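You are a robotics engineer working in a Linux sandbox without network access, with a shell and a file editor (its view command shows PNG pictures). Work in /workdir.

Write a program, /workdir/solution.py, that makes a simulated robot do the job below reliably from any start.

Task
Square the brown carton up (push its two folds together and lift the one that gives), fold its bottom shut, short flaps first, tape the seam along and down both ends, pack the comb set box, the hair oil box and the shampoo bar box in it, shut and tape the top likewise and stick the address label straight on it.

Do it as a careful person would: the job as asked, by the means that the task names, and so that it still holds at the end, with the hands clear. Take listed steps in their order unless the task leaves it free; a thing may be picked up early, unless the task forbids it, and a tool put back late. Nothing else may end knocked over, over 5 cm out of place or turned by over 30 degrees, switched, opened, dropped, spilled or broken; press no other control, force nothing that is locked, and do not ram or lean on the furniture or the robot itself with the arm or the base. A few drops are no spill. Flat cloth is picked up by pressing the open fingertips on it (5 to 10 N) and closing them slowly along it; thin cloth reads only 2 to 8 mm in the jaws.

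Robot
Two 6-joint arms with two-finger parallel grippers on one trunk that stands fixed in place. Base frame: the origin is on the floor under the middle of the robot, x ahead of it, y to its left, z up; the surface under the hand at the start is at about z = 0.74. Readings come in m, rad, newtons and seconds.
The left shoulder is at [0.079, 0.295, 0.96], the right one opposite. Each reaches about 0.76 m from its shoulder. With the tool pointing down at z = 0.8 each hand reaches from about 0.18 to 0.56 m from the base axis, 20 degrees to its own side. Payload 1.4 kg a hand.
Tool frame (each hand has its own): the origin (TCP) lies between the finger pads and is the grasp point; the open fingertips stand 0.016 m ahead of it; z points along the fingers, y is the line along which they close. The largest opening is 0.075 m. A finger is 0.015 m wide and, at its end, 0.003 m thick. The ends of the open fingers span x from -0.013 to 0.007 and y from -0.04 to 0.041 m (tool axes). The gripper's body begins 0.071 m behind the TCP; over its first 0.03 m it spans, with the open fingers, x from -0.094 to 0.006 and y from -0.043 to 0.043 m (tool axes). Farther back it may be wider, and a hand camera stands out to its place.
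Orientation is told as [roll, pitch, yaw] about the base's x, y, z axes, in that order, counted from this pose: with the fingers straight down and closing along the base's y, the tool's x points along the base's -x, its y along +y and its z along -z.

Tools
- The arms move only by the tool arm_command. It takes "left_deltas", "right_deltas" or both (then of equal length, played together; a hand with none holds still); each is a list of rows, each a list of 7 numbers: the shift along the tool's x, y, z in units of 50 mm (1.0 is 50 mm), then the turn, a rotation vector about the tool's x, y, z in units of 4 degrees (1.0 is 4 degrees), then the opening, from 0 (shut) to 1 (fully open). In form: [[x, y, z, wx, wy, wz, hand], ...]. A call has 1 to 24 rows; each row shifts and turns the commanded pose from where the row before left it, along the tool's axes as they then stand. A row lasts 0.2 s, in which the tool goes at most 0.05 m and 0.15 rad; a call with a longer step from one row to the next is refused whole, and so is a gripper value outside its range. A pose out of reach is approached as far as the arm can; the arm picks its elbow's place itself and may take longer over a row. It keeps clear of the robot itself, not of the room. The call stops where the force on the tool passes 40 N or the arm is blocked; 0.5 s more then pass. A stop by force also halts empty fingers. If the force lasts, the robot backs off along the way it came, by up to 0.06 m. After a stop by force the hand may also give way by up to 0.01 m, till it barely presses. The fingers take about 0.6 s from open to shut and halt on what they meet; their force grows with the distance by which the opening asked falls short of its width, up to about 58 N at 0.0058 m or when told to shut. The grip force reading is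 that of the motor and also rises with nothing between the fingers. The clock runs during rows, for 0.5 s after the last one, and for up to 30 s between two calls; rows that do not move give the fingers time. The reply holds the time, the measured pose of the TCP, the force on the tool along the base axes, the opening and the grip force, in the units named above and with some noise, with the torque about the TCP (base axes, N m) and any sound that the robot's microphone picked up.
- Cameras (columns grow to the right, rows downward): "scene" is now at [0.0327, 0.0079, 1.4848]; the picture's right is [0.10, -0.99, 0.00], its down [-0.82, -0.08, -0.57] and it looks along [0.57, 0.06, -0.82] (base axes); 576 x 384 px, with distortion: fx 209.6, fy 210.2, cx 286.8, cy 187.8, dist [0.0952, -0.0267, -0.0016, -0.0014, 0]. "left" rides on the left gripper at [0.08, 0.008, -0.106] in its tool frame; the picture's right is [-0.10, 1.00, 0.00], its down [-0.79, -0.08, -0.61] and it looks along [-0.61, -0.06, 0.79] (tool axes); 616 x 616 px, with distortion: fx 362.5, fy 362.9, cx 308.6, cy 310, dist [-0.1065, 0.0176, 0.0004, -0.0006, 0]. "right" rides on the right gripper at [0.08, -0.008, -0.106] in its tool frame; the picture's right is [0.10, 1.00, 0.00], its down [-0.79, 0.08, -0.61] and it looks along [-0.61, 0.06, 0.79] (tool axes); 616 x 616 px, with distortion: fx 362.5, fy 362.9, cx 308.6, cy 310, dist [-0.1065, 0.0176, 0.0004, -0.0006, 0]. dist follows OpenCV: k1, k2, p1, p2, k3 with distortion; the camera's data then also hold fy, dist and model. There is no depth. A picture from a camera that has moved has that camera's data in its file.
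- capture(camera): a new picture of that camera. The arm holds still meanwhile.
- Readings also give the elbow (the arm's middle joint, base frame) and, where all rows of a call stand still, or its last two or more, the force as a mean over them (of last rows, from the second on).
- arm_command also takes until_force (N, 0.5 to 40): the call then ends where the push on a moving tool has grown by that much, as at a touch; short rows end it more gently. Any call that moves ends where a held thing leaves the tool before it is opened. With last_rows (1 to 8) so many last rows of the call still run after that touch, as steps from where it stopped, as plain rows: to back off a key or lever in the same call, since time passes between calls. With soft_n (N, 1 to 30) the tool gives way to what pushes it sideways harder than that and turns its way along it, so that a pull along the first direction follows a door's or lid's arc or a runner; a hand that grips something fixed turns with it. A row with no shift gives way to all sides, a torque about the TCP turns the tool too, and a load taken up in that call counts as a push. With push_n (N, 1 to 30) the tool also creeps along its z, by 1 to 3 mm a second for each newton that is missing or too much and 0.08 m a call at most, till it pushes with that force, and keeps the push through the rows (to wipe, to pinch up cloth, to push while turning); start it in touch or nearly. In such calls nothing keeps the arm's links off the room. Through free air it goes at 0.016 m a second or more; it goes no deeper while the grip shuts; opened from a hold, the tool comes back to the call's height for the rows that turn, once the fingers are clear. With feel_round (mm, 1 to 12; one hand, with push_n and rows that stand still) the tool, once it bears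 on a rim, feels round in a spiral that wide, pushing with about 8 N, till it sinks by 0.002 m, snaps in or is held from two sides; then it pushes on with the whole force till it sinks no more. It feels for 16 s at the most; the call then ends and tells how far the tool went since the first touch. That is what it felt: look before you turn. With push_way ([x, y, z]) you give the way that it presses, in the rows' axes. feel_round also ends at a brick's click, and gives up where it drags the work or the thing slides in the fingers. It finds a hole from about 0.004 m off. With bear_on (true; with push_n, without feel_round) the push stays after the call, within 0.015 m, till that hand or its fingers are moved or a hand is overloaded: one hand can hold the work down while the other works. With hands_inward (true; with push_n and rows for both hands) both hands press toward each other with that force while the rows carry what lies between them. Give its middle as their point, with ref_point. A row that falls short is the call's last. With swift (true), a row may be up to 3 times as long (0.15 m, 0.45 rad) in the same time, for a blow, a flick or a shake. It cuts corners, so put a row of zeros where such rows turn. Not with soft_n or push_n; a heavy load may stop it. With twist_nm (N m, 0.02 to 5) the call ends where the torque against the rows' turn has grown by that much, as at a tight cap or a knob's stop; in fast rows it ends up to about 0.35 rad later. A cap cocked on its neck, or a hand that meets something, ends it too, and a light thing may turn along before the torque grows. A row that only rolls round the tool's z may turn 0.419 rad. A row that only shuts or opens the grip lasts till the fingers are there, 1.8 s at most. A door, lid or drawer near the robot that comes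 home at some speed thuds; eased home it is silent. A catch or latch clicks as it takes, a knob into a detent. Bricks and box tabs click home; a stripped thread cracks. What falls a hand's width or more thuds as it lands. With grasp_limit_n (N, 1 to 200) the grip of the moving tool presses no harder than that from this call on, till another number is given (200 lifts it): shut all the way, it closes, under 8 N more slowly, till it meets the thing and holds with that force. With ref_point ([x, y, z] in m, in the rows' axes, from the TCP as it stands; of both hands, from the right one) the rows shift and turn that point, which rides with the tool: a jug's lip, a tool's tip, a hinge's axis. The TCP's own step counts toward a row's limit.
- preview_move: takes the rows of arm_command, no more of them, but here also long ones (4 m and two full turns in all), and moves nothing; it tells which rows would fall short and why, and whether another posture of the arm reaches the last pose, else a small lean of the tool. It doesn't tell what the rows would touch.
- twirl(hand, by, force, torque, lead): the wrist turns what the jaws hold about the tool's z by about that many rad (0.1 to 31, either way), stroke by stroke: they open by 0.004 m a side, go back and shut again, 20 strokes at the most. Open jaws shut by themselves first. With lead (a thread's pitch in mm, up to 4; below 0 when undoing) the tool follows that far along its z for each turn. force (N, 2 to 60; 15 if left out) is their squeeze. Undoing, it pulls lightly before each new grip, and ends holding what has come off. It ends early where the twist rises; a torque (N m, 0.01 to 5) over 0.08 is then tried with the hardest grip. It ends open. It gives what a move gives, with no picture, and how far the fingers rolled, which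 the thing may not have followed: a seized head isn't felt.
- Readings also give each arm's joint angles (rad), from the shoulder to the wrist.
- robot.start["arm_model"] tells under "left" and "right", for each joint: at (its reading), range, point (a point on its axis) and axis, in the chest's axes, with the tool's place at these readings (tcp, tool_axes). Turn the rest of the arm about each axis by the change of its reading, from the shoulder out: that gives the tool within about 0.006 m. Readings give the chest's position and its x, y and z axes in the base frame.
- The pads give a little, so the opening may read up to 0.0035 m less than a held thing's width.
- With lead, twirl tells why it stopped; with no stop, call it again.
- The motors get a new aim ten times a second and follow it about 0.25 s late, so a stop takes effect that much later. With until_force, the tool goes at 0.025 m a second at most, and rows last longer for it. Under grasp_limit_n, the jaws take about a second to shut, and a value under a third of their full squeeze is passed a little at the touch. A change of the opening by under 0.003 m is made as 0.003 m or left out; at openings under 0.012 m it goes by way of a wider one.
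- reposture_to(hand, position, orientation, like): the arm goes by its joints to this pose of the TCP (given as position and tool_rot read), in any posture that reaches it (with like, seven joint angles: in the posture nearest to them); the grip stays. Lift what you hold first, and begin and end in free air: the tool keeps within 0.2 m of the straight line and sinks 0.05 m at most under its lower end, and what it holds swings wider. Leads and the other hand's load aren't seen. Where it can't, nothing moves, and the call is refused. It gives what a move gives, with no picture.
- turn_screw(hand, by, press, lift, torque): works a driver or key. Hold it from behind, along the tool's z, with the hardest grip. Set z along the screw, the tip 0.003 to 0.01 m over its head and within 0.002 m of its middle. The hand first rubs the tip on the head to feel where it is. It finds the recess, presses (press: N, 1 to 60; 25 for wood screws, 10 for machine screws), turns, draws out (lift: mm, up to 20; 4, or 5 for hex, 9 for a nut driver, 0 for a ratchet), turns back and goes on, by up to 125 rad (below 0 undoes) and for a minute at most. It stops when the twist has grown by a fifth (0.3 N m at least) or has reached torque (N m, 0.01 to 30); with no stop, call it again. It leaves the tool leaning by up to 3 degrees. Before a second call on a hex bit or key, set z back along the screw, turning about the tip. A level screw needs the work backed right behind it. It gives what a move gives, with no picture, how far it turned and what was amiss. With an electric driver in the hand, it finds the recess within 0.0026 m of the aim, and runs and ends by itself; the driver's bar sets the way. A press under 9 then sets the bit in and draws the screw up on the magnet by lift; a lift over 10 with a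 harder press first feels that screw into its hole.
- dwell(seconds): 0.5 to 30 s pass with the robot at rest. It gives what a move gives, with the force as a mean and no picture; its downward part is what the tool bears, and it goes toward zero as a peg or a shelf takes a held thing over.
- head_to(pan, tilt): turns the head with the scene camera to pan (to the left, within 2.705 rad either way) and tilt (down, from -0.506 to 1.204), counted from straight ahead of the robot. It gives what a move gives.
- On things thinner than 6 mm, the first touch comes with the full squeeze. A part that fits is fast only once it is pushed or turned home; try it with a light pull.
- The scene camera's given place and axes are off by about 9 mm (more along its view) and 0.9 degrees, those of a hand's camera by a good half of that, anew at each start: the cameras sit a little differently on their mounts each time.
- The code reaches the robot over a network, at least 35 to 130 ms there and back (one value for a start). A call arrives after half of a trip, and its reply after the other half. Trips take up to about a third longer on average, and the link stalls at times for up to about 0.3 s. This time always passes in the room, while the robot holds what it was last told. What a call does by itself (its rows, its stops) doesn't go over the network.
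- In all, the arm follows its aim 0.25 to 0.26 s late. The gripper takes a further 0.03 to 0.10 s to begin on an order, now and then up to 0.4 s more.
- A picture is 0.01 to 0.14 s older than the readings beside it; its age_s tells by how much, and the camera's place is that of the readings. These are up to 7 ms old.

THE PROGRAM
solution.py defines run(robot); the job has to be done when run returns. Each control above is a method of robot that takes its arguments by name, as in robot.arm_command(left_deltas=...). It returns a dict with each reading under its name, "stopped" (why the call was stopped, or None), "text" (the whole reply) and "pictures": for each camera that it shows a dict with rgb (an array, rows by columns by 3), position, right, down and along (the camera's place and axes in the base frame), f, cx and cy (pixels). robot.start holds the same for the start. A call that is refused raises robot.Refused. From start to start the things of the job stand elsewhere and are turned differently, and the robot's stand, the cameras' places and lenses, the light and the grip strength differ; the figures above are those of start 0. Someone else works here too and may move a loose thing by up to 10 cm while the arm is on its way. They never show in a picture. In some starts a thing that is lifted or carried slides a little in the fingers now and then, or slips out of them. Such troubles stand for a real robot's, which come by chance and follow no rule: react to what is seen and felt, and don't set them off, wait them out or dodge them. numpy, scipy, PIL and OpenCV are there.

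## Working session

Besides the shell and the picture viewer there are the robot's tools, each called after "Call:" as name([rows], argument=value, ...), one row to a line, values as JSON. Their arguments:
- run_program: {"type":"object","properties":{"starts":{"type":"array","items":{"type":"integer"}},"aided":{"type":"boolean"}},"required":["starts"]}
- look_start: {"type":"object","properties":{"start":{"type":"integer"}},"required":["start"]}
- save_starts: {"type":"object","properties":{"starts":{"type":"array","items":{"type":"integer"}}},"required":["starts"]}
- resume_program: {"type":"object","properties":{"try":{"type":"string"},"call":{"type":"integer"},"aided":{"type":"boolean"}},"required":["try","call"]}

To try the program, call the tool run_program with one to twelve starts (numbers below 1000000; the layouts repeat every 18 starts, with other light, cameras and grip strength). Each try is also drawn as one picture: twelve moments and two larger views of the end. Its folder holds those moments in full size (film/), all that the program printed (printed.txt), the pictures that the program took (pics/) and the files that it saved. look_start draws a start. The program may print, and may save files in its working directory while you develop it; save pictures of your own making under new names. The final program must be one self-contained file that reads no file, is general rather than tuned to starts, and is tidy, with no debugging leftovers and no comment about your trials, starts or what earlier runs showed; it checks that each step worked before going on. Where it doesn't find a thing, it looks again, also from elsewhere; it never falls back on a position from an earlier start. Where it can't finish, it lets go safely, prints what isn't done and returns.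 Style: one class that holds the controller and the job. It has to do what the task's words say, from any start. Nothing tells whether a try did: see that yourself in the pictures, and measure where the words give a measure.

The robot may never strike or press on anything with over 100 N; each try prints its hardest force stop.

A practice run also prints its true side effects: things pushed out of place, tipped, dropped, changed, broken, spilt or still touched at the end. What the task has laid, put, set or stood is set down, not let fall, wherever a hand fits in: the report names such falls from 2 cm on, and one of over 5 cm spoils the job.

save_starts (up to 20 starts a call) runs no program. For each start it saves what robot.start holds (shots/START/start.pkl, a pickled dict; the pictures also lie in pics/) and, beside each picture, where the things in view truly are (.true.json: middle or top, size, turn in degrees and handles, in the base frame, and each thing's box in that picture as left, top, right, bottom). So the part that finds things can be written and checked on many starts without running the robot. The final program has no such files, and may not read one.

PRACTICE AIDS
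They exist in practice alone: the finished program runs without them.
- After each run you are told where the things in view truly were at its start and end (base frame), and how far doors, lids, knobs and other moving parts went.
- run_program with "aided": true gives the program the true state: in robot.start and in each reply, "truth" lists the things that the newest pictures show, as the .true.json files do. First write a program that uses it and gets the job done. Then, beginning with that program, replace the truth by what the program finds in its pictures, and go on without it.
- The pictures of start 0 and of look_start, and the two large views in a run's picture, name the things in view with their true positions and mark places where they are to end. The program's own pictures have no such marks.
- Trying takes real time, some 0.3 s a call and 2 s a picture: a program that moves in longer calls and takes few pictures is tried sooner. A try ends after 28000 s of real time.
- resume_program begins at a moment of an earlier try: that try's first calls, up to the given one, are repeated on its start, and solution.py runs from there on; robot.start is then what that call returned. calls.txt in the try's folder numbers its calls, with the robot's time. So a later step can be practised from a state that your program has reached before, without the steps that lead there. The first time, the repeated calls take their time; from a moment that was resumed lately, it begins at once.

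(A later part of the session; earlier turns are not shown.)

```bash
cd /workdir && cat src/50_tape.py src/55_pack.py
```

```text
    # ------------------------------------------------------------------ taking and setting down

    def hold(self, hand, name, tool=None):
        """Note that a hand holds a thing, as it lies to a tool pose; with None, that it holds nothing."""
        self.held[hand], self.load[hand], self.working_point[hand] = name, (0.0, TIP), TIP
        self.carried[hand] = np.zeros((0, 4))
        if name:
            self.grasp[hand] = grasp = inverse(self.aim[hand] if tool is None else tool) @ self.place(name)
            if name == "gun":
                balls = GUN_BALLS
                self.load[hand], self.working_point[hand] = (GUN_WEIGHT, apply(grasp, GUN_CENTRE)), apply(grasp, ROLLER)
            else:
                points = edge_points(solids(self.parts(name))[1], 0.04)[1]
                balls = np.column_stack([points, np.full(len(points), 0.001)])
            self.carried[hand] = np.column_stack([apply(grasp, balls[:, :3]), balls[:, 3]])

    def bringing(self, hand, place):
        """The tool pose that has what the hand holds at a place."""
        return place @ inverse(self.grasp[hand])

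    def lay(self, hand, x, y, yaw):
        """Set what a hand holds down on the table."""
        name = self.held[hand]
        place = self.frame_of(np.r_[x, y, self.things[name][2:5], yaw])
        goal = self.bringing(hand, place)
        self.touched = (name,)
        self.travel(hand, shifted(goal, 0.06 * Z))
        self.move(**{hand: shifted(goal, 0.025 * Z)}, speed=0.7)
        self.settle(hand, tolerance=0.003)
        self.move(**{hand: shifted(goal, 0.002 * Z)}, speed=0.3)
        self.hold(hand, None)
        self.stand(name, place)
        self.move(**{hand: goal}, speed=0.3)
        self.grip(hand, self.size(name)[0] + 0.012 if name in BOXES else 0.05)
        self.move(**{hand: shifted(goal, 0.08 * Z)})

    def put_back(self, hand):
        """Set what a hand holds down where it was taken."""
        self.do(functools.partial(self.lay, hand), **self.around(*self.things[self.held[hand]][[0, 1, 5]], 0.3))

    def on_handle(self, back=0.0):
        """A level frame in the gun's handle, with x towards its head."""
        return on_table(*apply(self.place("gun"), GRIP - back * X)[:2], self.things["gun"][5]) @ pose(GRIP[2] * Z)

    def grip_gun(self, rotation, back=0.0, up=0.0, force=200):
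        """Close the fingers on the lying gun's handle."""
        def handle(over=0.0):
            return self.on_handle(back) @ pose((up + over) * Z, rotation)

        self.touched = ("gun",)
        if self.rehearsing:
            (centres, radii), head = self.balls("right", handle(), 0.055), solids(self.parts("gun", whole=True)[:-1])
            self.strain(("right", "gun"), np.min(distances(centres, *head) - radii[:, None]), 0.005)
        self.travel("right", handle(0.06), 0.055)
        self.glance("gun")
        self.gun_home = self.gun_home or tuple(self.things["gun"][[0, 1, 5]])
        self.move(right=handle(0.045))
        self.settle("right")
        self.move(right=handle(), speed=0.5)
        self.settle("right")
        self.move(right=0.03 + 0.04 * abs(rotation[2, 1]))
        self.grip("right", 0.0, force)
        self.check(0.012 < self.width("right") < 0.028 + 0.03 * abs(rotation[2, 1]), "the gun's handle is not in the fingers")

    def take_gun(self, yaw, lean, tilt=0.0):
        """Lift the gun, with the camera towards its end (yaw 0) or its head (yaw 180). In a tilted hand it turns till
        its handle lies flat on the pads."""
        self.grip_gun(rot(X, tilt) @ down(yaw, lean), up=0.00015 * abs(tilt))
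        self.hold("right", "gun", self.on_handle() @ pose(0.00015 * abs(tilt) * Z, down(yaw, lean)))
        self.move(right=[shifted(self.aim["right"], up * Z) for up in (0.025, 0.06 + 0.001 * abs(tilt))], speed=0.4)

    def move_gun(self, end, x, y, yaw, lean, tilt):
        self.take_gun(end, lean, tilt)
        self.lay("right", x, y, yaw)

    def flip_gun(self, first):
        """Turn the gun end over end: raise it by its handle, swing it past the upright and lower it.

        While its head rests on the table, the handle swivels in a light grip. The hand's lean begins at `first`.
        """
        back, up, length, light = 0.065, 0.006, 0.279, 14

        def swung(slope, head, lean):
            side = 0.028 * np.sign(90 - slope)
            return start @ pose((head - side, 0, up - 0.028) + rot(Y, slope) @ (-length, 0, side), down(180, first + lean))

        self.grip_gun(down(180, first), back, up, light)
        start = self.on_handle(back)
        self.stand("gun", start @ pose((length - 0.03, 0, GUN_HEIGHT - 2 * GRIP[2]), rot(Y, 180)) @ inverse(start) @ self.place("gun"))
        self.move(right=[swung(slope, head, 0) for slope, head in ((20, 0.27), (40, 0.23), (55, 0.18), (70, 0.17), (90, 0.12))], speed=0.4)
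        self.grip("right", 0.0)
        self.move(right=[shifted(swung(90, 0.12, lean), 0.035 * Z) for lean in (0, 50)] + [swung(125, -0.03, 50)], speed=0.5)
        self.grip("right", 0.0, light)
        self.move(right=[swung(slope, -0.03, lean) for slope, lean in ((140, 48), (155, 42), (170, 34), (180, 30))], speed=0.4)
        self.grip("right", 0.05)
        self.move(right=shifted(self.aim["right"], 0.08 * Z))

    # ------------------------------------------------------------------ taping

    def tape_seam(self, roll, midway, slope):
        """Roll the tape up the right end, along the seam and down the left end, and cut it.

        The roller presses with the force `roll`, while the left hand holds the carton.
        """
        rim, hold = self.rim(), 12.0

        def gun(y, z, slope, along=0.0, up=0.0):
            rotation = np.column_stack([-Z, -Y, -X]) @ rot(Z, 98 - slope)
            return self.bringing("right", rim @ pose((0, y, z) - rotation @ ROLLER, rotation)), rim[:3, :3] @ (0, along, up)

        def on_seam(z, force=0.0, against=0.0):
            return touch(rim, (0, 0.075, 0.003 + z), down(-90, 27), (0, against, -force))

        def beside(z, force=0.0, against=0.0):
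            return touch(rim, (0.062, 0.01, 0.002 + z), rot((-0.64, 0.77, 0), 47) @ down(-60), (0, against, -force))

        def lead(*path, speed=0.3):
            self.follow("right", path, 0.018, "the gun's roller is off its way", speed)

        self.touched = ("carton",)
        self.travel("left", on_seam(0.085)[0], FULL_OPENING)
        self.glance("carton")
        self.move(left=on_seam(0.06))
        self.settle("left")
        self.move(left=[on_seam(0.04, 3), on_seam(0.02, 7), (*on_seam(0, hold), 0.06)], speed=0.5)
        self.travel("right", gun(-0.17, 0.03, 90)[0])
        self.move(right=gun(-0.15, -0.064, 90))
        self.settle("right")
        self.move(right=gun(-0.135, -0.064, 90), speed=0.2)
        self.move(on_seam(0, hold, -0.65 * roll), gun(-0.135, -0.057, 90, roll), 0.5)
        self.move(right=gun(-0.135, -0.004, 90, roll), speed=0.2)
        landing = -0.105 + np.clip(self.miss("right") @ rim[:3, 1] - 0.01, 0, 0.012)
        self.move(on_seam(0, hold), gun(-0.135, -0.004, 90, 0.5), 0.5)
        self.move(right=[gun(-0.134, 0.014, 88), gun(landing - 0.002, 0.018, 86)], speed=0.4)
        lead(gun(landing, 0.013, 86, 0, -roll), gun(-0.085, 0.013, 87, 1, -roll), gun(midway, 0.013, slope, 1, -roll))
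        self.bend(near=90, far=90, left=92, right=92)
        self.move(left=[on_seam(0), shifted(on_seam(0.03)[0], 0.01 * rim[:3, 1]), (*beside(0.025), 0.0), beside(0.01)])
        self.move(left=beside(0), speed=0.3)
        self.move(left=beside(0, hold))
        lead(gun(0.03, 0.013, 58, 1, -roll), gun(0.112, 0.013, 44, 1, -roll))
        lead([gun(0.116, 0.013, 43), gun(0.139, 0.012, 42), gun(0.142, -0.014, 41), gun(0.135, -0.016, 41)])
        self.sounds = ""
        for force in roll + np.array([0, 1.2, 2.4]):
            self.move(beside(0, hold, 0.55 * force), gun(0.135, -0.019, 41, -force, -1), 0.5)
            if "rip" in self.sounds:
                break
        lead(gun(0.135, -0.057, 41, -force, -1), speed=0.2)
        self.sounds = ""
        for slope in (56, 62, 68):
            self.move(right=gun(0.123 + max(0.012, -0.0275 * np.cos(np.radians(slope + 63))), -0.057, slope, -4), speed=0.3)
            if "snap" in self.sounds:
                break
        self.move(beside(0, hold), gun(0.141, -0.05, slope), 0.5)
        self.move(right=gun(0.155, -0.05, slope))
        self.move(left=[beside(0), beside(0.025)])
        self.withdraw(rim[:3, 3])
        self.move(right=[gun(0.16, -0.05, slope), gun(0.16, 0.05, slope)])

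    def tape_contrast(self):
        """How much redder and less blue than the carton beside them are points down both ends, and points along the seam."""
        rim, legs = self.rim(), (-0.012, -0.022, -0.032)
        points = np.array([(0, y, z) for y in (-0.123, 0.123) for z in legs] + [(0, y, 0.002) for y in np.linspace(-0.11, 0.11, 12)])
        normals, best = np.repeat([-Y, Y, Z], (3, 3, 12), 0), np.full(len(points), -np.inf)
        views = self.looks(*CAMERAS)
        self.travel("right", self.lookout("right", apply(rim, points[0]), apply(rim, (-0.22, -0.3, 0.2))))
        for opening in (FULL_OPENING, 0.0):
            self.grip("right", opening)
            views += self.looks("right")
        self.withdraw(rim[:3, 3])
        for view in views:
            rgb, clear = self.sample(view, self.project(view, apply(rim, points[:, None] + np.outer((-0.012, 0.012, -0.05, 0.05), X))))
            blue, lines = self.chroma(rgb) @ (-1, 1), apply(inverse(rim), view["frame"][:3, 3]) - points
            facing = clear.all(1) & (np.sum(lines * normals, 1) > 0.2 * np.linalg.norm(lines, axis=1))
            best[facing] = np.maximum(best, blue[:, 2:].min(1) - blue[:, :2].mean(1))[facing]
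        return best[:6], best[6:]

    def tape_is_on(self):
        return all(np.all(contrast[np.isfinite(contrast)] > least) for contrast, least in zip(self.tape_contrast(), (0.08, 0.3)))

    # ------------------------------------------------------------------ packing

    def box_frame(self, name):
        """A frame on a box's top, with y along it and x away from the robot."""
        x, y, _, _, _, yaw, width, _, height = self.things[name]
        return on_table(x, y, wrapped(yaw, 180)) @ pose(height * Z), width

    def draw_box(self, name, by, pitch):
        """Hook the fingertips behind a box and draw it out: towards the robot or, with a pitch over 90, away from it."""
        (top, width), side = self.box_frame(name), np.sign(90 - pitch)

        def hook(x, z, pull=0.0, press=0.0):
            return touch(top, (side * (width / 2 + x), 0, z), rot(Y, pitch) @ tool_axes(X, Y), (-side * pull, 0, -press))

        self.touched = (name, "label", "feeder")
        self.travel("left", hook(-0.025, 0.025)[0], 0.0)
        self.glance(name)
        self.settle("left")
        self.move(left=[hook(0.008, 0.004), hook(0.013, -0.004), -3 * Z, hook(0.013 - by, -0.004, 2, 3), 0 * Z], speed=0.3)
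        self.move(left=hook(-by, 0.02))
        self.stand(name, shifted(self.place(name), -side * (by - 0.005) * top[:3, 0]))

    def take_box(self, name, along, lean, tilt):
        """Grip a box lightly across its width and lift it. In a tilted hand it turns till it lies flat on the pads."""
        width, depth = self.size(name)[0], DEPTH[name] - 0.0002 * tilt

        def top(up, tilt=tilt):
            return touch(self.box_frame(name)[0], (0, along, -depth), rot(Y, tilt) @ down(-90, lean))[0] @ pose(-up * rot(Y, lean) @ Z)

        self.touched = (name,)
        self.travel("left", top(0.055), width + 0.012 + 0.0002 * tilt)
        self.glance(name)
        self.follow("left", [top(0.041), top(depth + 0.012)], 0.012, "something is in the hand's way", 0.7)
        self.settle("left")
        self.follow("left", [top(depth / 2), top(0)], 0.012, "something is in the hand's way", 0.5)
        self.settle("left")
        self.move(left=width + 0.006)
        self.grip("left", 0.0, 9)
        self.check(abs(self.width("left") - width) < 0.007, f"the {name} is not in the fingers")
        self.hold("left", name, top(0, 0))
        self.move(left=shifted(top(0), 0.065 * Z), speed=0.6)

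    def stow_box(self, name):
        """Lower a box to the carton's floor and, unless it is the last, push it to a long wall."""
        carton, (width, _, height), side = self.place("carton"), self.size(name), WALL[name]
        x, y, floor = 0.012 * side - 0.002 * (side == 0), -0.032, 0.008

        def box(up, x=x):
            lean = np.interp(up, (0.06, 0.19), (3 + 250 * x, 16))
            turn = rot(Z, 0 if self.grasp["left"][0, 1] > 0 else 180)
            return self.bringing("left", carton @ pose((x, y, floor + up), rot(Y, -lean)) @ pose(height / 2 * Z, turn))

        def tips(x, z):
            return touch(carton, (x, y, floor + z), rot(Y, -5 - 250 * x) @ down(-90, 16))

        self.touched = ("carton", name)
        self.travel("left", box(0.21))
        self.settle("left")
        self.move(left=[box(0.16), box(0.11), box(0.06), box(0.04)], speed=0.7)
        self.move(left=box(0.002), speed=0.3)
        self.check(self.width("left") > width - 0.007, f"the {name} has left the fingers")
        self.grip("left", width + 0.007 + 0.005 * abs(side))
        self.hold("left", None)
        self.put(name, carton @ pose((side * (0.082 - width / 2), y, floor + height / 2)))
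        self.move(left=box(0.055), speed=0.6)
        if side:
            behind = x - side * (width / 2 + 0.014)
            self.grip("left", 0.0, 9)
            self.check(self.width("left") < 0.004, f"the {name} hangs between the fingers")
            self.follow("left", [tips(behind, height + 0.012), tips(behind, 0.012)], 0.014, f"there is no gap beside the {name}", 0.6)
            self.move(left=tips(side * (0.079 - width), 0.012), speed=0.4)
            self.move(left=[tips(side * 0.015, 0.015), tips(0, 0.07)], speed=0.7)
        self.move(left=[box(0.06, 0), box(0.13, 0), box(0.2, 0)])

    def packed_share(self, name):
        """How much of a box shows inside the carton, seen from above. Shade is left out: it looks orange there."""
        def above(along, lean):
            self.travel("left", carton @ pose((0, along, 0.225), down(-90, lean)), FULL_OPENING)

        carton, (width, length, height) = self.place("carton"), BOXES[name]
        self.do(above, along=(0.03, -0.02, 0.05), lean=(16, 0, 30))
        view, = self.looks("left")
        self.withdraw(carton[:3, 3])
        rgb, clear = self.sample(view, self.project(view, apply(carton, self.grid((-0.08, 0.08), (-0.115, 0.115), 0.008 + height))))
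        lit = rgb.max(2) > 0.65 * np.percentile(rgb.max(2), 72)
        return np.sum(clear & lit & (self.share(view, rgb, self.colours[name]) > 0.55)) * CELL ** 2 / (width * length)

    # ------------------------------------------------------------------ labelling

    def take_label(self, pitch, swing):
        """Pinch the label's free end and peel it off the feeder."""
        def pinch(x, z=0.0):
            return touch(self.place("label"), (x, 0, z), rot(Z, swing) @ rot(Y, pitch) @ tool_axes(X, Y))[0]

        self.touched = ("label", "feeder")
        self.travel("left", pinch(-0.075, 0.008), 0.03)
        self.glance("label")
        self.settle("left")
        self.move(left=pinch(-0.043), speed=0.3)
        self.settle("left")
        self.move(left=0.012)
        self.grip("left", 0.0)
        self.hold("left", "label")
        self.move(left=[pinch(-0.043, 0.008), pinch(-0.04, 0.025), pinch(-0.04, 0.06), pinch(-0.06, 0.1)], speed=0.4)

    def dab(self, place, x, y):
        """Press on the label with closed fingertips; wiping would drag the carton along."""
        def tips(z, force=0.0):
            return touch(self.rim(), (*apply(inverse(self.rim()) @ place, (x, y, 0))[:2], 0.002 + z), down(40, 20), -force * Z)

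        return [tips(0.012), tips(0), tips(0, 5), tips(0, 5), tips(0), tips(0.012)]

    def lay_label(self):
        """Lay the label along the seam, half over the tape, and let go while the other hand presses it on."""
        place = self.rim() @ pose((0.035, 0, 0.002), rot(Z, -90))

        def end(x, z, tip):
            return self.bringing("left", place @ pose((x, 0, z), rot(Y, tip)) @ pose(0.043 * X))

        self.touched = ("carton", "label")
        self.travel("left", end(-0.035, 0.075, 0))
        self.settle("left")
        self.move(left=[end(-0.03, 0.05, 0), end(-0.036, 0.03, 2), end(-0.041, 0.014, 5), end(-0.043, 0.009, 7)], speed=0.3)
        leaving = [end(-0.05, 0.009, 7), end(-0.07, 0.009, 7), end(-0.1, 0.025, 7)]
        self.hold("left", None)
        self.put("label", place)
        self.travel("right", shifted(self.dab(place, 0.045, 0)[0][0], 0.02 * Z), 0.0)
        self.move(right=self.dab(place, 0.045, 0) + self.dab(place, 0.02, 0) + self.dab(place, 0.01, 0)[:3], speed=0.5)
        self.move(left=[0.012] + leaving, speed=0.2)
        self.move(right=self.dab(place, 0.01, 0)[4:], speed=0.5)

    def press_label(self):
        """Dab all over the label, going on from the end that is stuck."""
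        place = self.place("label") @ pose(rotation=rot(Z, 0 if self.place("label")[:3, 0] @ self.rim()[:3, 1] < 0 else 180))
        self.touched = ("carton", "label")
        self.travel("right", shifted(self.dab(place, 0.047, 0.02)[0][0], 0.02 * Z), 0.0)
        for x in np.linspace(0.047, -0.047, 6):
            self.move(right=self.dab(place, x, 0.02) + self.dab(place, x, -0.02), speed=0.5)
        self.move(right=shifted(self.aim["right"], 0.03 * Z))
```

```bash
cd /workdir && cat src/60_job.py src/90_run.py; cat dev.py; cat exp/all.py; cat tmp/dry.py
```

```text
    # ------------------------------------------------------------------ the job

    def back_off(self):
        """After trouble: stop pushing, let go of what is not meant to be carried and lift the hands."""
        with contextlib.suppress(Failed):
            self.move(*[(self.tool(h), 0 * Z) for h in HANDS])
            self.wait(1)
        for h in HANDS:
            if self.held[h] not in (None, "label") and self.width(h) < 0.008:
                self.lost = self.held[h]
                self.hold(h, None)
            with contextlib.suppress(Failed):
                if not self.held[h] and self.opening[h] < self.width(h) - 0.001:
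                    self.grip(h, min(self.width(h) + 0.012, FULL_OPENING))
                if self.aim[h][2, 3] < 1.05:
                    self.move(**{h: shifted(self.aim[h] @ pose(-0.03 * Z * (not self.held[h])), (0.07 if self.held[h] else 0.02) * Z)}, speed=0.5)

    def clear_up(self):
        """Set down what the hands still hold, and look where a thing that slipped from them has got to."""
        for h in HANDS:
            if self.held[h] not in (None, "label"):
                self.withdraw(self.centre("carton"))
                self.put_back(h)
        lost, self.lost = self.lost, None
        if lost:
            self.observe(lost)

    def until(self, done, what, step, name="carton"):
        """Try a step, looking at a thing after each time, till it is done."""
        for tried in range(TRIES + 1):
            try:
                if tried:
                    self.clear_up()
                    self.observe(name)
                if done():
                    return
                if tried < TRIES:
                    step()
            except Failed as trouble:
                print(f"Trouble in trying to {what}: {trouble}.")
                self.back_off()
        raise Failed(f"could not {what}")

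    def bring_gun(self, place, span, then=None):
        """Move the gun to about a place where the next step can follow, or at least nearer to it.

        If it has fallen on its back, it is flipped first.
        """
        def moved(end, then, to_x, to_y, to_yaw, lean, tilt, **values):
            self.move_gun(end, to_x, to_y, to_yaw, lean, tilt)
            if self.rehearsing and then:
                then(**values)

        leans = {}
        if abs(self.things["gun"][3]) > 90:
            leans = {"first": (15, -10, 30)}
            if self.plan(self.flip_gun, **leans)[0] < 2:
                return self.do(self.flip_gun, **leans)
            place, span, then = STATIONS["flipping"], 1.0, self.flip_gun
        for span, then in ((span, then), (1.2, None)):
            settings = {"to_" + name: setting for name, setting in self.around(*place, span).items()}
            settings.update(leans, lean=(13, -25, 55), tilt=(0, -25, 25))
            strain, move, _ = self.choose([functools.partial(moved, end, then) for end in (0, 180)], **settings)
            if strain < MOST_STRAIN / 2:
                break
        else:
            self.make_room(move, self.things["carton"][[0, 1, 5]], **settings)
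        self.do(move, **settings)

    def ready_gun(self):
        """Lay the gun out of the way, turned so that the hand can grip it with the camera towards its head."""
        def ready():
            x, y, _, roll, _, _ = self.things["gun"]
            return self.gun_home and abs(roll) < 90 and np.all(np.abs((x, y) - np.array(STATIONS["gun"][:2])) < 0.18) and self.plan(take)[0] < 2

        take = functools.partial(self.take_gun, *TAPING_GRIP)
        self.observe("gun")
        self.until(ready, "lay the gun ready", lambda: self.bring_gun(STATIONS["gun"], 1.0, take), "gun")

    def square_up(self):
        settings = {"along": (-0.042, -0.09, 0.05), "tilt": (25, 10, 30), "lean": (28, 0, 40), "pitch": (48, 44, 61), "swing": (10, 0, 35)}
        held = []

        def whole(**values):
            self.open_up(133, **values)
            self.withdraw(self.centre("carton"))
            self.stand_up(*STATIONS["upside down"], 35)

        def attempt():
            corner = self.angle("corner")
            to = np.clip(held[-1] * 90 / corner, held[-1] + 3, 146) if held and corner > 70 else 133
            if corner < 20:
                self.make_room(whole, STATIONS["squaring"], **settings)
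            self.do(functools.partial(self.open_up, to), **settings)
            held.append(to)

        self.observe("carton")
        self.until(lambda: self.angle("corner") > 86, "square the carton up", attempt)

    def stand_on_top(self):
        def attempt():
            self.do(self.stand_up, **self.around(*STATIONS["upside down"], 0.5), swing=(30, 10, 60))

        self.until(lambda: self.stance == "upside down", "stand the carton on its top", attempt)

    def shut(self):
        """Fold the four upper flaps in, the short ones first."""
        start, short = STATIONS[self.stance], {"along": (0.01, 0, 0.02), "tilt": (28, 18, 34)}
        near, far = {"tilt": (76, 68, 85)}, {"tilt": (50 if self.stance == "upright" else 70, 35, 85), "lean": (15, 10, 28)}

        def whole(along, tilt, near_tilt, far_tilt, lean):
            for step, *values in ((self.bend_flap, "left", 46, along, tilt), (self.bend_flap, "right", 46, along, tilt),
                                  (self.shut_near, near_tilt), (self.shut_far, far_tilt, lean)):
                step(*values)
                self.withdraw(self.centre("carton"))

        def crease(name):
            self.work(functools.partial(self.bend_flap, name, 46), start, **short)
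            self.creased.add(name)

        self.creased = set()
        self.make_room(whole, start, **short, near_tilt=near["tilt"], far_tilt=far["tilt"], lean=far["lean"])
        for name in HANDS:
            self.until(lambda: name in self.creased, f"bend the {name} flap", functools.partial(crease, name))
        self.until(lambda: min(self.angle("left"), self.angle("right")) > 55 and self.angle("near") > 30, "fold the short flaps",
                   lambda: self.work(self.shut_near, start, **near))
        self.until(lambda: self.angle("far") > 30, "fold the far flap", lambda: self.work(self.shut_far, start, **far))

    def tape(self):
        slopes, tried = {"midway": (-0.045, -0.07, -0.03), "slope": (89, 84, 100)}, []

        def armed(**values):
            self.hold("right", "gun", self.place("gun") @ pose(GRIP, down(*TAPING_GRIP)))
            self.tape_seam(6.5, **values)

        def attempt():
            self.make_room(armed, STATIONS["taping"], **slopes)
            self.ready_gun()
            self.take_gun(*TAPING_GRIP)
            tried.append(min(6.5 + 0.7 * len(tried), 8))
            self.do(functools.partial(self.tape_seam, tried[-1]), **slopes)

        self.until(lambda: tried and self.tape_is_on(), "tape the seam", attempt)
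        self.bend(near=90, far=90)
        if self.stance == "upside down":
            self.ready_gun()

    def turn_upright(self):
        def roll(**place):
            self.roll_over(**place)
            if self.rehearsing and self.stance != "upright":
                self.roll_over(**place)

        self.until(lambda: self.stance == "upright", "turn the carton over", lambda: self.do(roll, **self.around(*STATIONS["turning"], 0.6)))

    def pack(self, name):
        settings = {"along": (0, -0.015, 0.015), "lean": (16, 6, 24), "tilt": (0, 0, 15)}
        hooks = ({"by": (0.05, 0.035, 0.06), "pitch": (45, 35, 60)}, {"by": (0.03, 0.02, 0.045), "pitch": (128, 120, 140)})
        start, tried = STATIONS["packing"], []

        def whole(**values):
            self.take_box(name, **values)
            self.stow_box(name)

        def drawn(by, pitch, **values):
            self.draw_box(name, by, pitch)
            self.take_box(name, **values)

        def attempt():
            tried.append(name)
            self.observe(name)
            direct = self.station(functools.partial(self.take_box, name), start, **settings)[0]
            if direct > 0.7:
                strains = [self.station(drawn, start, **hook, **settings)[0] for hook in hooks]
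                if min(strains) + 0.7 < direct:
                    hook = hooks[np.argmin(strains)]
                    self.make_room(drawn, start, **hook, **settings)
                    values = self.plan(drawn, **hook, **settings)[1]
                    self.draw_box(name, values["by"], values["pitch"])
                    self.observe(name)
            self.make_room(whole, start, **settings)
            neighbour = next((n for n in BOXES if WALL[name] > 0 > WALL[n] and n in self.things), None)
            if neighbour and self.plan(whole, **settings)[0] > 3:
                return self.pack(neighbour)
            self.do(whole, **settings)

        if name in self.things:
            self.until(lambda: tried and self.packed_share(name) > 0.25, f"pack the {name}", attempt)
            del self.things[name]

    def return_gun(self):
        self.observe("gun")
        self.until(lambda: np.all(np.abs(wrapped(self.things["gun"][[0, 1, 5, 3]] - (*self.gun_home, 0))) < (0.022, 0.022, 12, 90)),
                   "put the gun back", lambda: self.bring_gun(self.gun_home, 0.1), "gun")

    def label(self):
        settings, pressed = {"pitch": (25, 18, 40), "swing": (0, -50, 50)}, []

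        def whole(**values):
            self.take_label(**values)
            self.lay_label()

        def on_top():
            return self.things["label"][2] > self.rim()[2, 3] - 0.01

        self.observe("label")
        self.note_feeder()
        self.until(on_top, "stick the label on",
                   lambda: self.do(self.lay_label) if self.held["left"] else self.work(whole, STATIONS["taping"], **settings), "label")
        self.until(lambda: pressed, "press the label on", lambda: pressed.append(self.do(self.press_label)))
        self.observe("label")
        label = inverse(self.rim()) @ self.place("label")
        self.check(abs(wrapped(yaw_of(label), 90)) < 6 and np.all(np.abs(label[:2, 3]) < (0.05, 0.06)), "the label is not straight on the top")

    def stages(self):
        return [("lay the gun ready", self.ready_gun), ("square the carton up", self.square_up),
                ("stand it on its top", self.stand_on_top), ("fold its bottom shut", self.shut), ("tape its bottom", self.tape),
                ("turn it over", self.turn_upright), *[(f"pack the {name}", functools.partial(self.pack, name)) for name in BOXES],
                ("fold its top shut", self.shut), ("tape its top", self.tape), ("put the gun back", self.return_gun),
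                ("stick the label on straight", self.label)]

    def run(self):
        undone = [("find the things", self.survey)] + self.stages()
        try:
            while undone:
                undone[0][1]()
                del undone[0]
        except Exception as trouble:
            print(f"Giving up: {trouble}.")
            print("Not done: " + "; ".join(what for what, _ in undone) + ".")
            for step in [self.back_off, self.clear_up] + [self.return_gun] * bool(self.gun_home) + [lambda: self.withdraw(self.centre("carton"))]:
                    step()
        else:
            print("The carton is packed, taped and labelled.")


def run(robot):
    CartonPacker(robot).run()

# ---- development wrapper: logging, marks
import pickle, time, os, sys, traceback
np.set_printoptions(precision=3, suppress=True, linewidth=220, legacy='1.25')
LOG=open('log.txt','w',buffering=1)
def print(*a):
    LOG.write(' '.join(map(str,a))+'\n')
def nm(f): return getattr(f,'__name__',None) or f.func.__name__+str(tuple(round(a,3) if isinstance(a,float) else getattr(a,'__name__','then') if callable(a) else a for a in f.args))
def caller(skip=('judge','move','travel','both','sweep','stand','play','call','wait','grip','settle','dwell','follow','send')):
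    f=sys._getframe(2)
    while f.f_code.co_name in skip: f=f.f_back
    return f'{f.f_code.co_name}+{f.f_lineno-f.f_code.co_firstlineno}'
TRUE={'carton':'brown carton','label':'address label','gun':'red tape gun'}
class Dev(CartonPacker):
    where={}
    def __init__(s, robot):
        s.n=0; s.pic=0; s.truth={}; s.cpu=time.process_time(); s.stage=0
        if 'RESUME' in globals():
            s.robot=robot; s.state=robot.start
            s.restore(RESUME); s.pic=0
        else: super().__init__(robot)
    def call(s,name,**k):
        if s.rehearsing: return s.state
        r=super().call(name,**k); s.n+=1
        if name=='reposture_to': print(f'   #{s.n} REGAIN',k['hand'])
        if name=='capture': s.pic+=1
        if r['stopped'] or 'out of reach' in r['text']: print(f'   #{s.n} STOP',caller(),str(r['stopped'])[:150],[l[:170] for l in r['text'].split('\n') if 'out of reach' in l],{h:(np.linalg.norm(s.command[h][:3,3]-s.reading(h)[:3,3]).round(3)) for h in HANDS})
        for l in r['text'].split('\n'):
            if l.startswith('heard'): print(f'     ~#{s.n}',caller(),l[:90])
        if r.get('truth'): s.truth.update({x['name']:{**x,'call':s.n} for x in r['truth']})
        return r
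    def play(s,rows):
        super().play(rows)
        w=caller()
        if not w.startswith(('withdraw','survey')): print(f'       .#{s.n}',w,*[f"{h[0]} miss {(s.miss(h)*1e3).round(0)} F {felt(s,h)} w {s.width(h)*1e3:.0f}" for h in rows])
    def strain(s,w,m,c):
        if s.tolerated==np.inf and max(0,1-m/c)**2>s.strains.get(w,0): s.where[w]=caller()
        super().strain(w,m,c)
    def top(c): return ' '.join(f"{'-'.join(k) if isinstance(k,tuple) else k}={v:.1f}@{c.where.get(k)}" for k,v in sorted(c.strains.items(),key=lambda t:-t[1]) if v>.15)
    def do(s,step,**k):
        st,v=s.plan(step,**k)
        print(f" DO #{s.n} {nm(step)} {st:.2f}",*[f'{a}={b:.3g}' for a,b in v.items()],s.top())
        s.check(st<MOST_STRAIN,'there is no room for it');step(**v)
    def told(s,name):
        t=s.truth.get(TRUE.get(name,name));x=s.things[name]
        out=f'{x[:2]} {x[5]:.1f} '+(str(x[6:].round(0)) if name=='carton' else '')
        if not t or t['call']<s.n-3: return out+' (no truth)'
        c=np.array(t['centre'][:2]);yaw=t['yaw']+(0 if name=='gun' else 90)
        if name=='carton':
            T=s.truth;W=[v['now'] if 'back' not in n else 180-v['now'] for n,v in T.items() if n.endswith('wall') and v['call']>=s.n-3]
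            if s.stance!='lying': c=min((c+k*(rot(Z,yaw)@X)[:2]*.085 for k in(1,-1)),key=lambda p:np.linalg.norm(p-x[:2]))
            out+=f" TRUE W={W[0] if W else -1:.0f} "+' '.join(sorted(f"{''.join(w[0] for w in n.split()[2:4])}={v['now']:.0f}" for n,v in T.items() if n.endswith('flap') and abs(v['now'])>.5))
        return out+f" off {((x[:2]-c)*1e3).round(0)} {wrapped(x[5]-yaw,180):.1f} tilt {t['tilt']}"+(f" z {t['centre'][2]} mine {x[2:5]} {x[6:]}" if name!='carton' and (t['tilt']>5 or x[3]) else '')
    def locate(s,name,views):
        s.q=super().locate(name,views);s.qs.append(round(s.q,2));s.dviews=views;return s.q
    def dump(s,name):
        pickle.dump(({k:getattr(s,k) for k in('things','fixtures','errors','table_corner','stance','table_colour','held','colours')},s.before,[{k:v for k,v in w.items() if k not in('rgb','valid','clear')} for w in s.dviews],s.pic),open(f'obs_{s.n}.pkl','wb'))
    def observe(s,name):
        if s.rehearsing: return super().observe(name)
        s.qs=[];s.before=s.things[name]
        try: super().observe(name)
        finally:
            print(f'  SEE #{s.n} p{s.pic} {name} q',s.qs,s.told(name))
            if s.qs: s.dump(name)
    def glance(s,name):
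        if s.rehearsing: return
        s.qs=[];s.before=s.things[name]
        try: super().glance(name)
        finally: print(f'    glance #{s.n} p{s.pic} {name} q',s.qs,s.told(name));s.dump(name)
    def tape_contrast(s):
        r=super().tape_contrast();print(f'  TAPE #{s.n} p{s.pic}',' '.join('.' if np.isinf(x) else f'{x*100:.0f}' for x in np.concatenate(r)));return r
    def packed_share(s,name):
        r=super().packed_share(name);print(f'  PACKED #{s.n}',name,round(r,2));return r
    def mark(s,name):
        d={k:v for k,v in s.__dict__.items() if k not in('robot','cpu','dviews') and not callable(v)}; d['state']={k:v for k,v in s.state.items() if k!='pictures'}
        pickle.dump(d,open(f'mark_{name}.pkl','wb')); print(f'=== MARK {name} at call {s.n} t={s.state["time_s"]:.0f} cpu={time.process_time()-s.cpu:.0f}')
    def restore(s,what):
        run_,name=what.split()
        s.__dict__.update(pickle.load(open(f'/workdir/runs/{run_}/mark_{name}.pkl','rb')))
        for k in BOXES:
            if k in s.things and len(s.things[k])==6: s.things[k]=np.r_[s.things[k],BOXES[k]];s.last_seen[k]=s.stance,s.things[k]
    drops=[]
    def send(s,deltas,sent=None):
        if s.rehearsing or not s.drops or not sent: return super().send(deltas,sent)
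        stage,name,k=s.drops[0];h='right' if name=='gun' else 'left'
        s.carry=getattr(s,'carry',0)+(h in sent) if s.held[h]==name and s.stage>=stage else 0
        if s.carry<k: return super().send(deltas,sent)
        n=max(1,int(len(sent[h])*(.3+.7*((s.n*.618)%1))));super().send({a:r[:n] for a,r in deltas.items()})
        for a in sent: s.opening[a],s.push[a],s.command[a]=sent[a][n-1];s.aim[a]=s.tool(a)
        s.drops=s.drops[1:];print(f'  DROP #{s.n}',name,caller(),n,len(sent[h]),s.aim[h][:3,3])
        super().send({h+'_deltas':[[0]*6+[.9]]});s.wait(2);super().send({h+'_deltas':[[0]*7]});s.opening[h]=0;s.carry=0;s.state={**s.state,'stopped':'dropped'}
        raise Failed('let fall on purpose')
def felt(c,h):
    """force that the working point exerts, from the springs' deflection"""
    q=c.joints_for(h,c.reading(h))[0];qc=c.joints_for(h,c.command[h])[0]
    tau=(qc-q)*JOINT_STIFFNESS-c.torques(h,q,(c.load[h][0]*Z,c.load[h][1]))
    J=np.column_stack([c.torques(h,q,(e,c.working_point[h])) for e in np.eye(3)]);w=1/(JOINT_FRICTION*JOINT_STIFFNESS)
    return np.linalg.lstsq(J*w[:,None],tau*w,rcond=None)[0].round(0)
def torque(c,h):
    q=c.joints_for(h,c.reading(h))[0];qc=c.joints_for(h,c.command[h])[0];f,P,A=c.links(h,q)
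    return ' T '+str(np.linalg.solve(np.hstack([np.cross(A,f[:3,3]-P),A]),(qc-q)*JOINT_STIFFNESS)[3:].round(2))
def job(c,last=99):
    if 'RESUME' not in globals():
        c.survey();print(list(c.fixtures));c.mark(0)
    for i,(what,st) in enumerate(c.stages()):
        if c.stage<=i<last: st();c.stage=i+1;c.mark(i+1)
def run(robot):
    try: experiment(Dev(robot))
    except Failed as e: print('FAILED',e)
    except Exception: print('CRASH',traceback.format_exc())
def resync(c,run_,call):
    c.__dict__.update(pickle.load(open(f'/workdir/runs/{run_}/obs_{call}.pkl','rb'))[0]);c.state=c.robot.start;c.n=call
    for h in HANDS: c.command[h]=c.reading(h);c.aim[h]=c.tool(h);c.drag[h]=np.zeros(6);c.push[h]=np.zeros(3);c.opening[h]=c.width(h);c.regain_command(h)
def experiment(c): job(c)
# offline run of the whole job on the model: python3 tmp/dry.py layouts [stages]
import sys,json,glob,pickle,time,os;sys.path.insert(0,'/workdir')
from lib import *
np.set_printoptions(precision=3,suppress=True,linewidth=220,legacy='1.25')
def nm(f): return getattr(f,'__name__',None) or f.func.__name__+str(tuple(round(a,3) if isinstance(a,float) else getattr(a,'__name__','then') if callable(a) else a for a in f.args))
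def top(c): return ' '.join(f"{'-'.join(k) if isinstance(k,tuple) else k}={v:.1f}@{c.where.get(k)}" for k,v in sorted(c.strains.items(),key=lambda t:-t[1]) if v>.15)
class Dry(CartonPacker):
    quiet=.5
    def call(s,*a,**k): return s.state
    def play(s,rows):
        for h in rows: s.opening[h],s.push[h],s.aim[h]=rows[h][-1]
    where={}
    def strain(s,w,m,c):
        if s.tolerated==np.inf and max(0,1-m/c)**2>s.strains.get(w,0):
            f=sys._getframe(1)
            while f.f_code.co_name in('judge','move','travel','both','sweep','follow','stand'): f=f.f_back
            s.where[w]=f'{f.f_code.co_name}+{f.f_lineno-f.f_code.co_firstlineno}'
        super().strain(w,m,c)
    def way(s,h,goal,op):
        t=time.time();r=super().way(h,goal,op)
        if r is None or time.time()-t>3:
            f=sys._getframe(2);P=[s.aim[h]]+list(s.by_joints(h,s.motor_angles(h,s.aim[h]),s.motor_angles(h,goal)));B=[s.balls(h,p,op) for p in P];o=HANDS[h=='left'];o=s.balls(o,s.aim[o],s.opening[o])
            G={'arms':[s.gap_between(b,o)-.012 for b in B],'body':[s.body_gap(h,p,b) for p,b in zip(P,B)],**{n:[(distances(b[0],*solids(x))-b[1][:,None]).min() for b in B] for n,x in s.obstacles().items()}}
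            print('   NO WAY' if r is None else '   slow way',h,f'{f.f_code.co_name}+{f.f_lineno-f.f_code.co_firstlineno}',{k:np.array([g[0],min(g),g[-1]]) for k,g in G.items() if min(g)<.025},round(s.reach(h,[s.aim[h]]),2),round(s.reach(h,[goal]),2),f'{time.time()-t:.0f}s')
        return r
    def settle(s,*a,**k): pass
    def miss(s,h): return 0*Z
    def tool(s,h): return s.aim[h]
    def pin_lip(s,lip):
        with contextlib.suppress(Failed) if not s.rehearsing else contextlib.nullcontext(): super().pin_lip(lip)
    def check(s,c,m):
        if 'fingers' not in m: super().check(c,m)
    def observe(s,n): s.withdraw(s.centre(n))
    def glance(s,n): pass
    def tape_is_on(s): return True
    def packed_share(s,n): return s.things[n][2]>TABLE+s.size(n)[2]/2+.004
    def regain_command(s,h): pass
    def back_off(s): raise RuntimeError('gave up')
    def do(s,step,**k):
        t=time.time();st,v=s.plan(step,**k)
        if st<s.quiet and ('slide' in nm(step) or nm(step)=='turn'): print('  ',nm(step)[:5],np.array([v['x'],v['y'],v['yaw']]))
        if st>=s.quiet: print(f"   {nm(step)} {st:.2f}",{a:round(b,3 if abs(b)<1 else 0) for a,b in v.items()},top(s),f'{time.time()-t:.0f}s')
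        step(**v)
    def station(s,step,start,**k):
        t=time.time();r=super().station(step,start,**k)
        if r[0]>=s.quiet: print(f'     station {nm(step)} {r[0]:.2f}',np.array(r[1]),top(s),f'{time.time()-t:.0f}s')
        return r
def sized(c):
    for k in BOXES:
        if k in c.things: c.things[k]=np.r_[c.things[k][:6],BOXES[k]]
    return c
def layout(n):
    class R: start=pickle.load(open(f'/workdir/shots/{n}/start.pkl','rb'))
    c=Dry(R);f=sorted(glob.glob(f'/workdir/tmp/lay_{n}.pkl'))
    if f:
        d=pickle.load(open(f[0],'rb'));c.__dict__.update({k:d[k] for k in('things','fixtures','errors','table_corner')})
    else:
        T={t['name']:t for f in glob.glob(f'/workdir/shots/{n}/pics/*.true.json') for t in json.load(open(f))['things']}
        b=T['brown carton'];c.things['carton']=np.r_[b['centre'][:2],TABLE,0,0,b['yaw']+90,2,0,0,0,0];C=c.place('carton')
        g=T.get('red tape gun',dict(centre=apply(C,(0,-.37,0)),yaw=b['yaw']+90));c.things['gun']=np.r_[g['centre'][:2],TABLE,0,0,g['yaw']]
        for k in[*BOXES,'label']: t=T[k if k!='label' else 'address label'];c.things[k]=np.r_[t['centre'],0,0,t['yaw']+90]
        c.note_feeder();c.table_corner=pose((0,0,0))@C@pose((-.19,.48,0))
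        c.fixtures['table']=c.table_corner @ pose((1, -1, -0.1)), (2.02, 2, 0.2);c.fixtures['wall']=c.table_corner @ pose((0, 0.1, 0)), (4, 0.2, 2)
        c.fixtures['leaflet']=C@pose((.29,-.19,0),rot(Y,18))@pose((.04,0,.1425)),(.09,.44,.285)
    for h in HANDS: c.aim[h]=c.true_pose(h,np.radians(REST))
    return sized(c)
def marked(run,k):
    class R: start=pickle.load(open(f'/workdir/shots/{int(run.split("start")[1])%18}/start.pkl','rb'))
    c=Dry(R);d=pickle.load(open(f'/workdir/runs/{run}/mark_{k}.pkl','rb'));d.pop('state');c.__dict__.update(d);c.leeway=.012;return sized(c)
if __name__=='__main__' and ':' in sys.argv[1]:
    for it in sys.argv[1].split(','):
        run,k=it.split(':');k=int(k);run=run if '_' in run else '076_start'+run;c=marked(run,k);print(run,k,c.things['carton'][[0,1,5]]);t=time.time()
        if len(sys.argv)>3: c.quiet=float(sys.argv[3])
        try:
            for what,st in c.stages()[k:int(sys.argv[2])]: st()
        except (Failed,RuntimeError) as e: print('   FAILED in',what,e)
        print(f'   {time.time()-t:.0f}s')
elif __name__=='__main__':
    for n in map(int,sys.argv[1].split(',')):
        c=layout(n);print('LAYOUT',n,c.things['carton'][[0,1,5]],'gun',c.things['gun'][[0,1,5]]);t=time.time()
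        if len(sys.argv)>3: c.quiet=float(sys.argv[3])
        try:
            for what,st in c.stages()[:int(sys.argv[2]) if len(sys.argv)>2 else None]: st()
        except (Failed,RuntimeError) as e: print('   FAILED in',what,e)
        print(f'   {time.time()-t:.0f}s')
```

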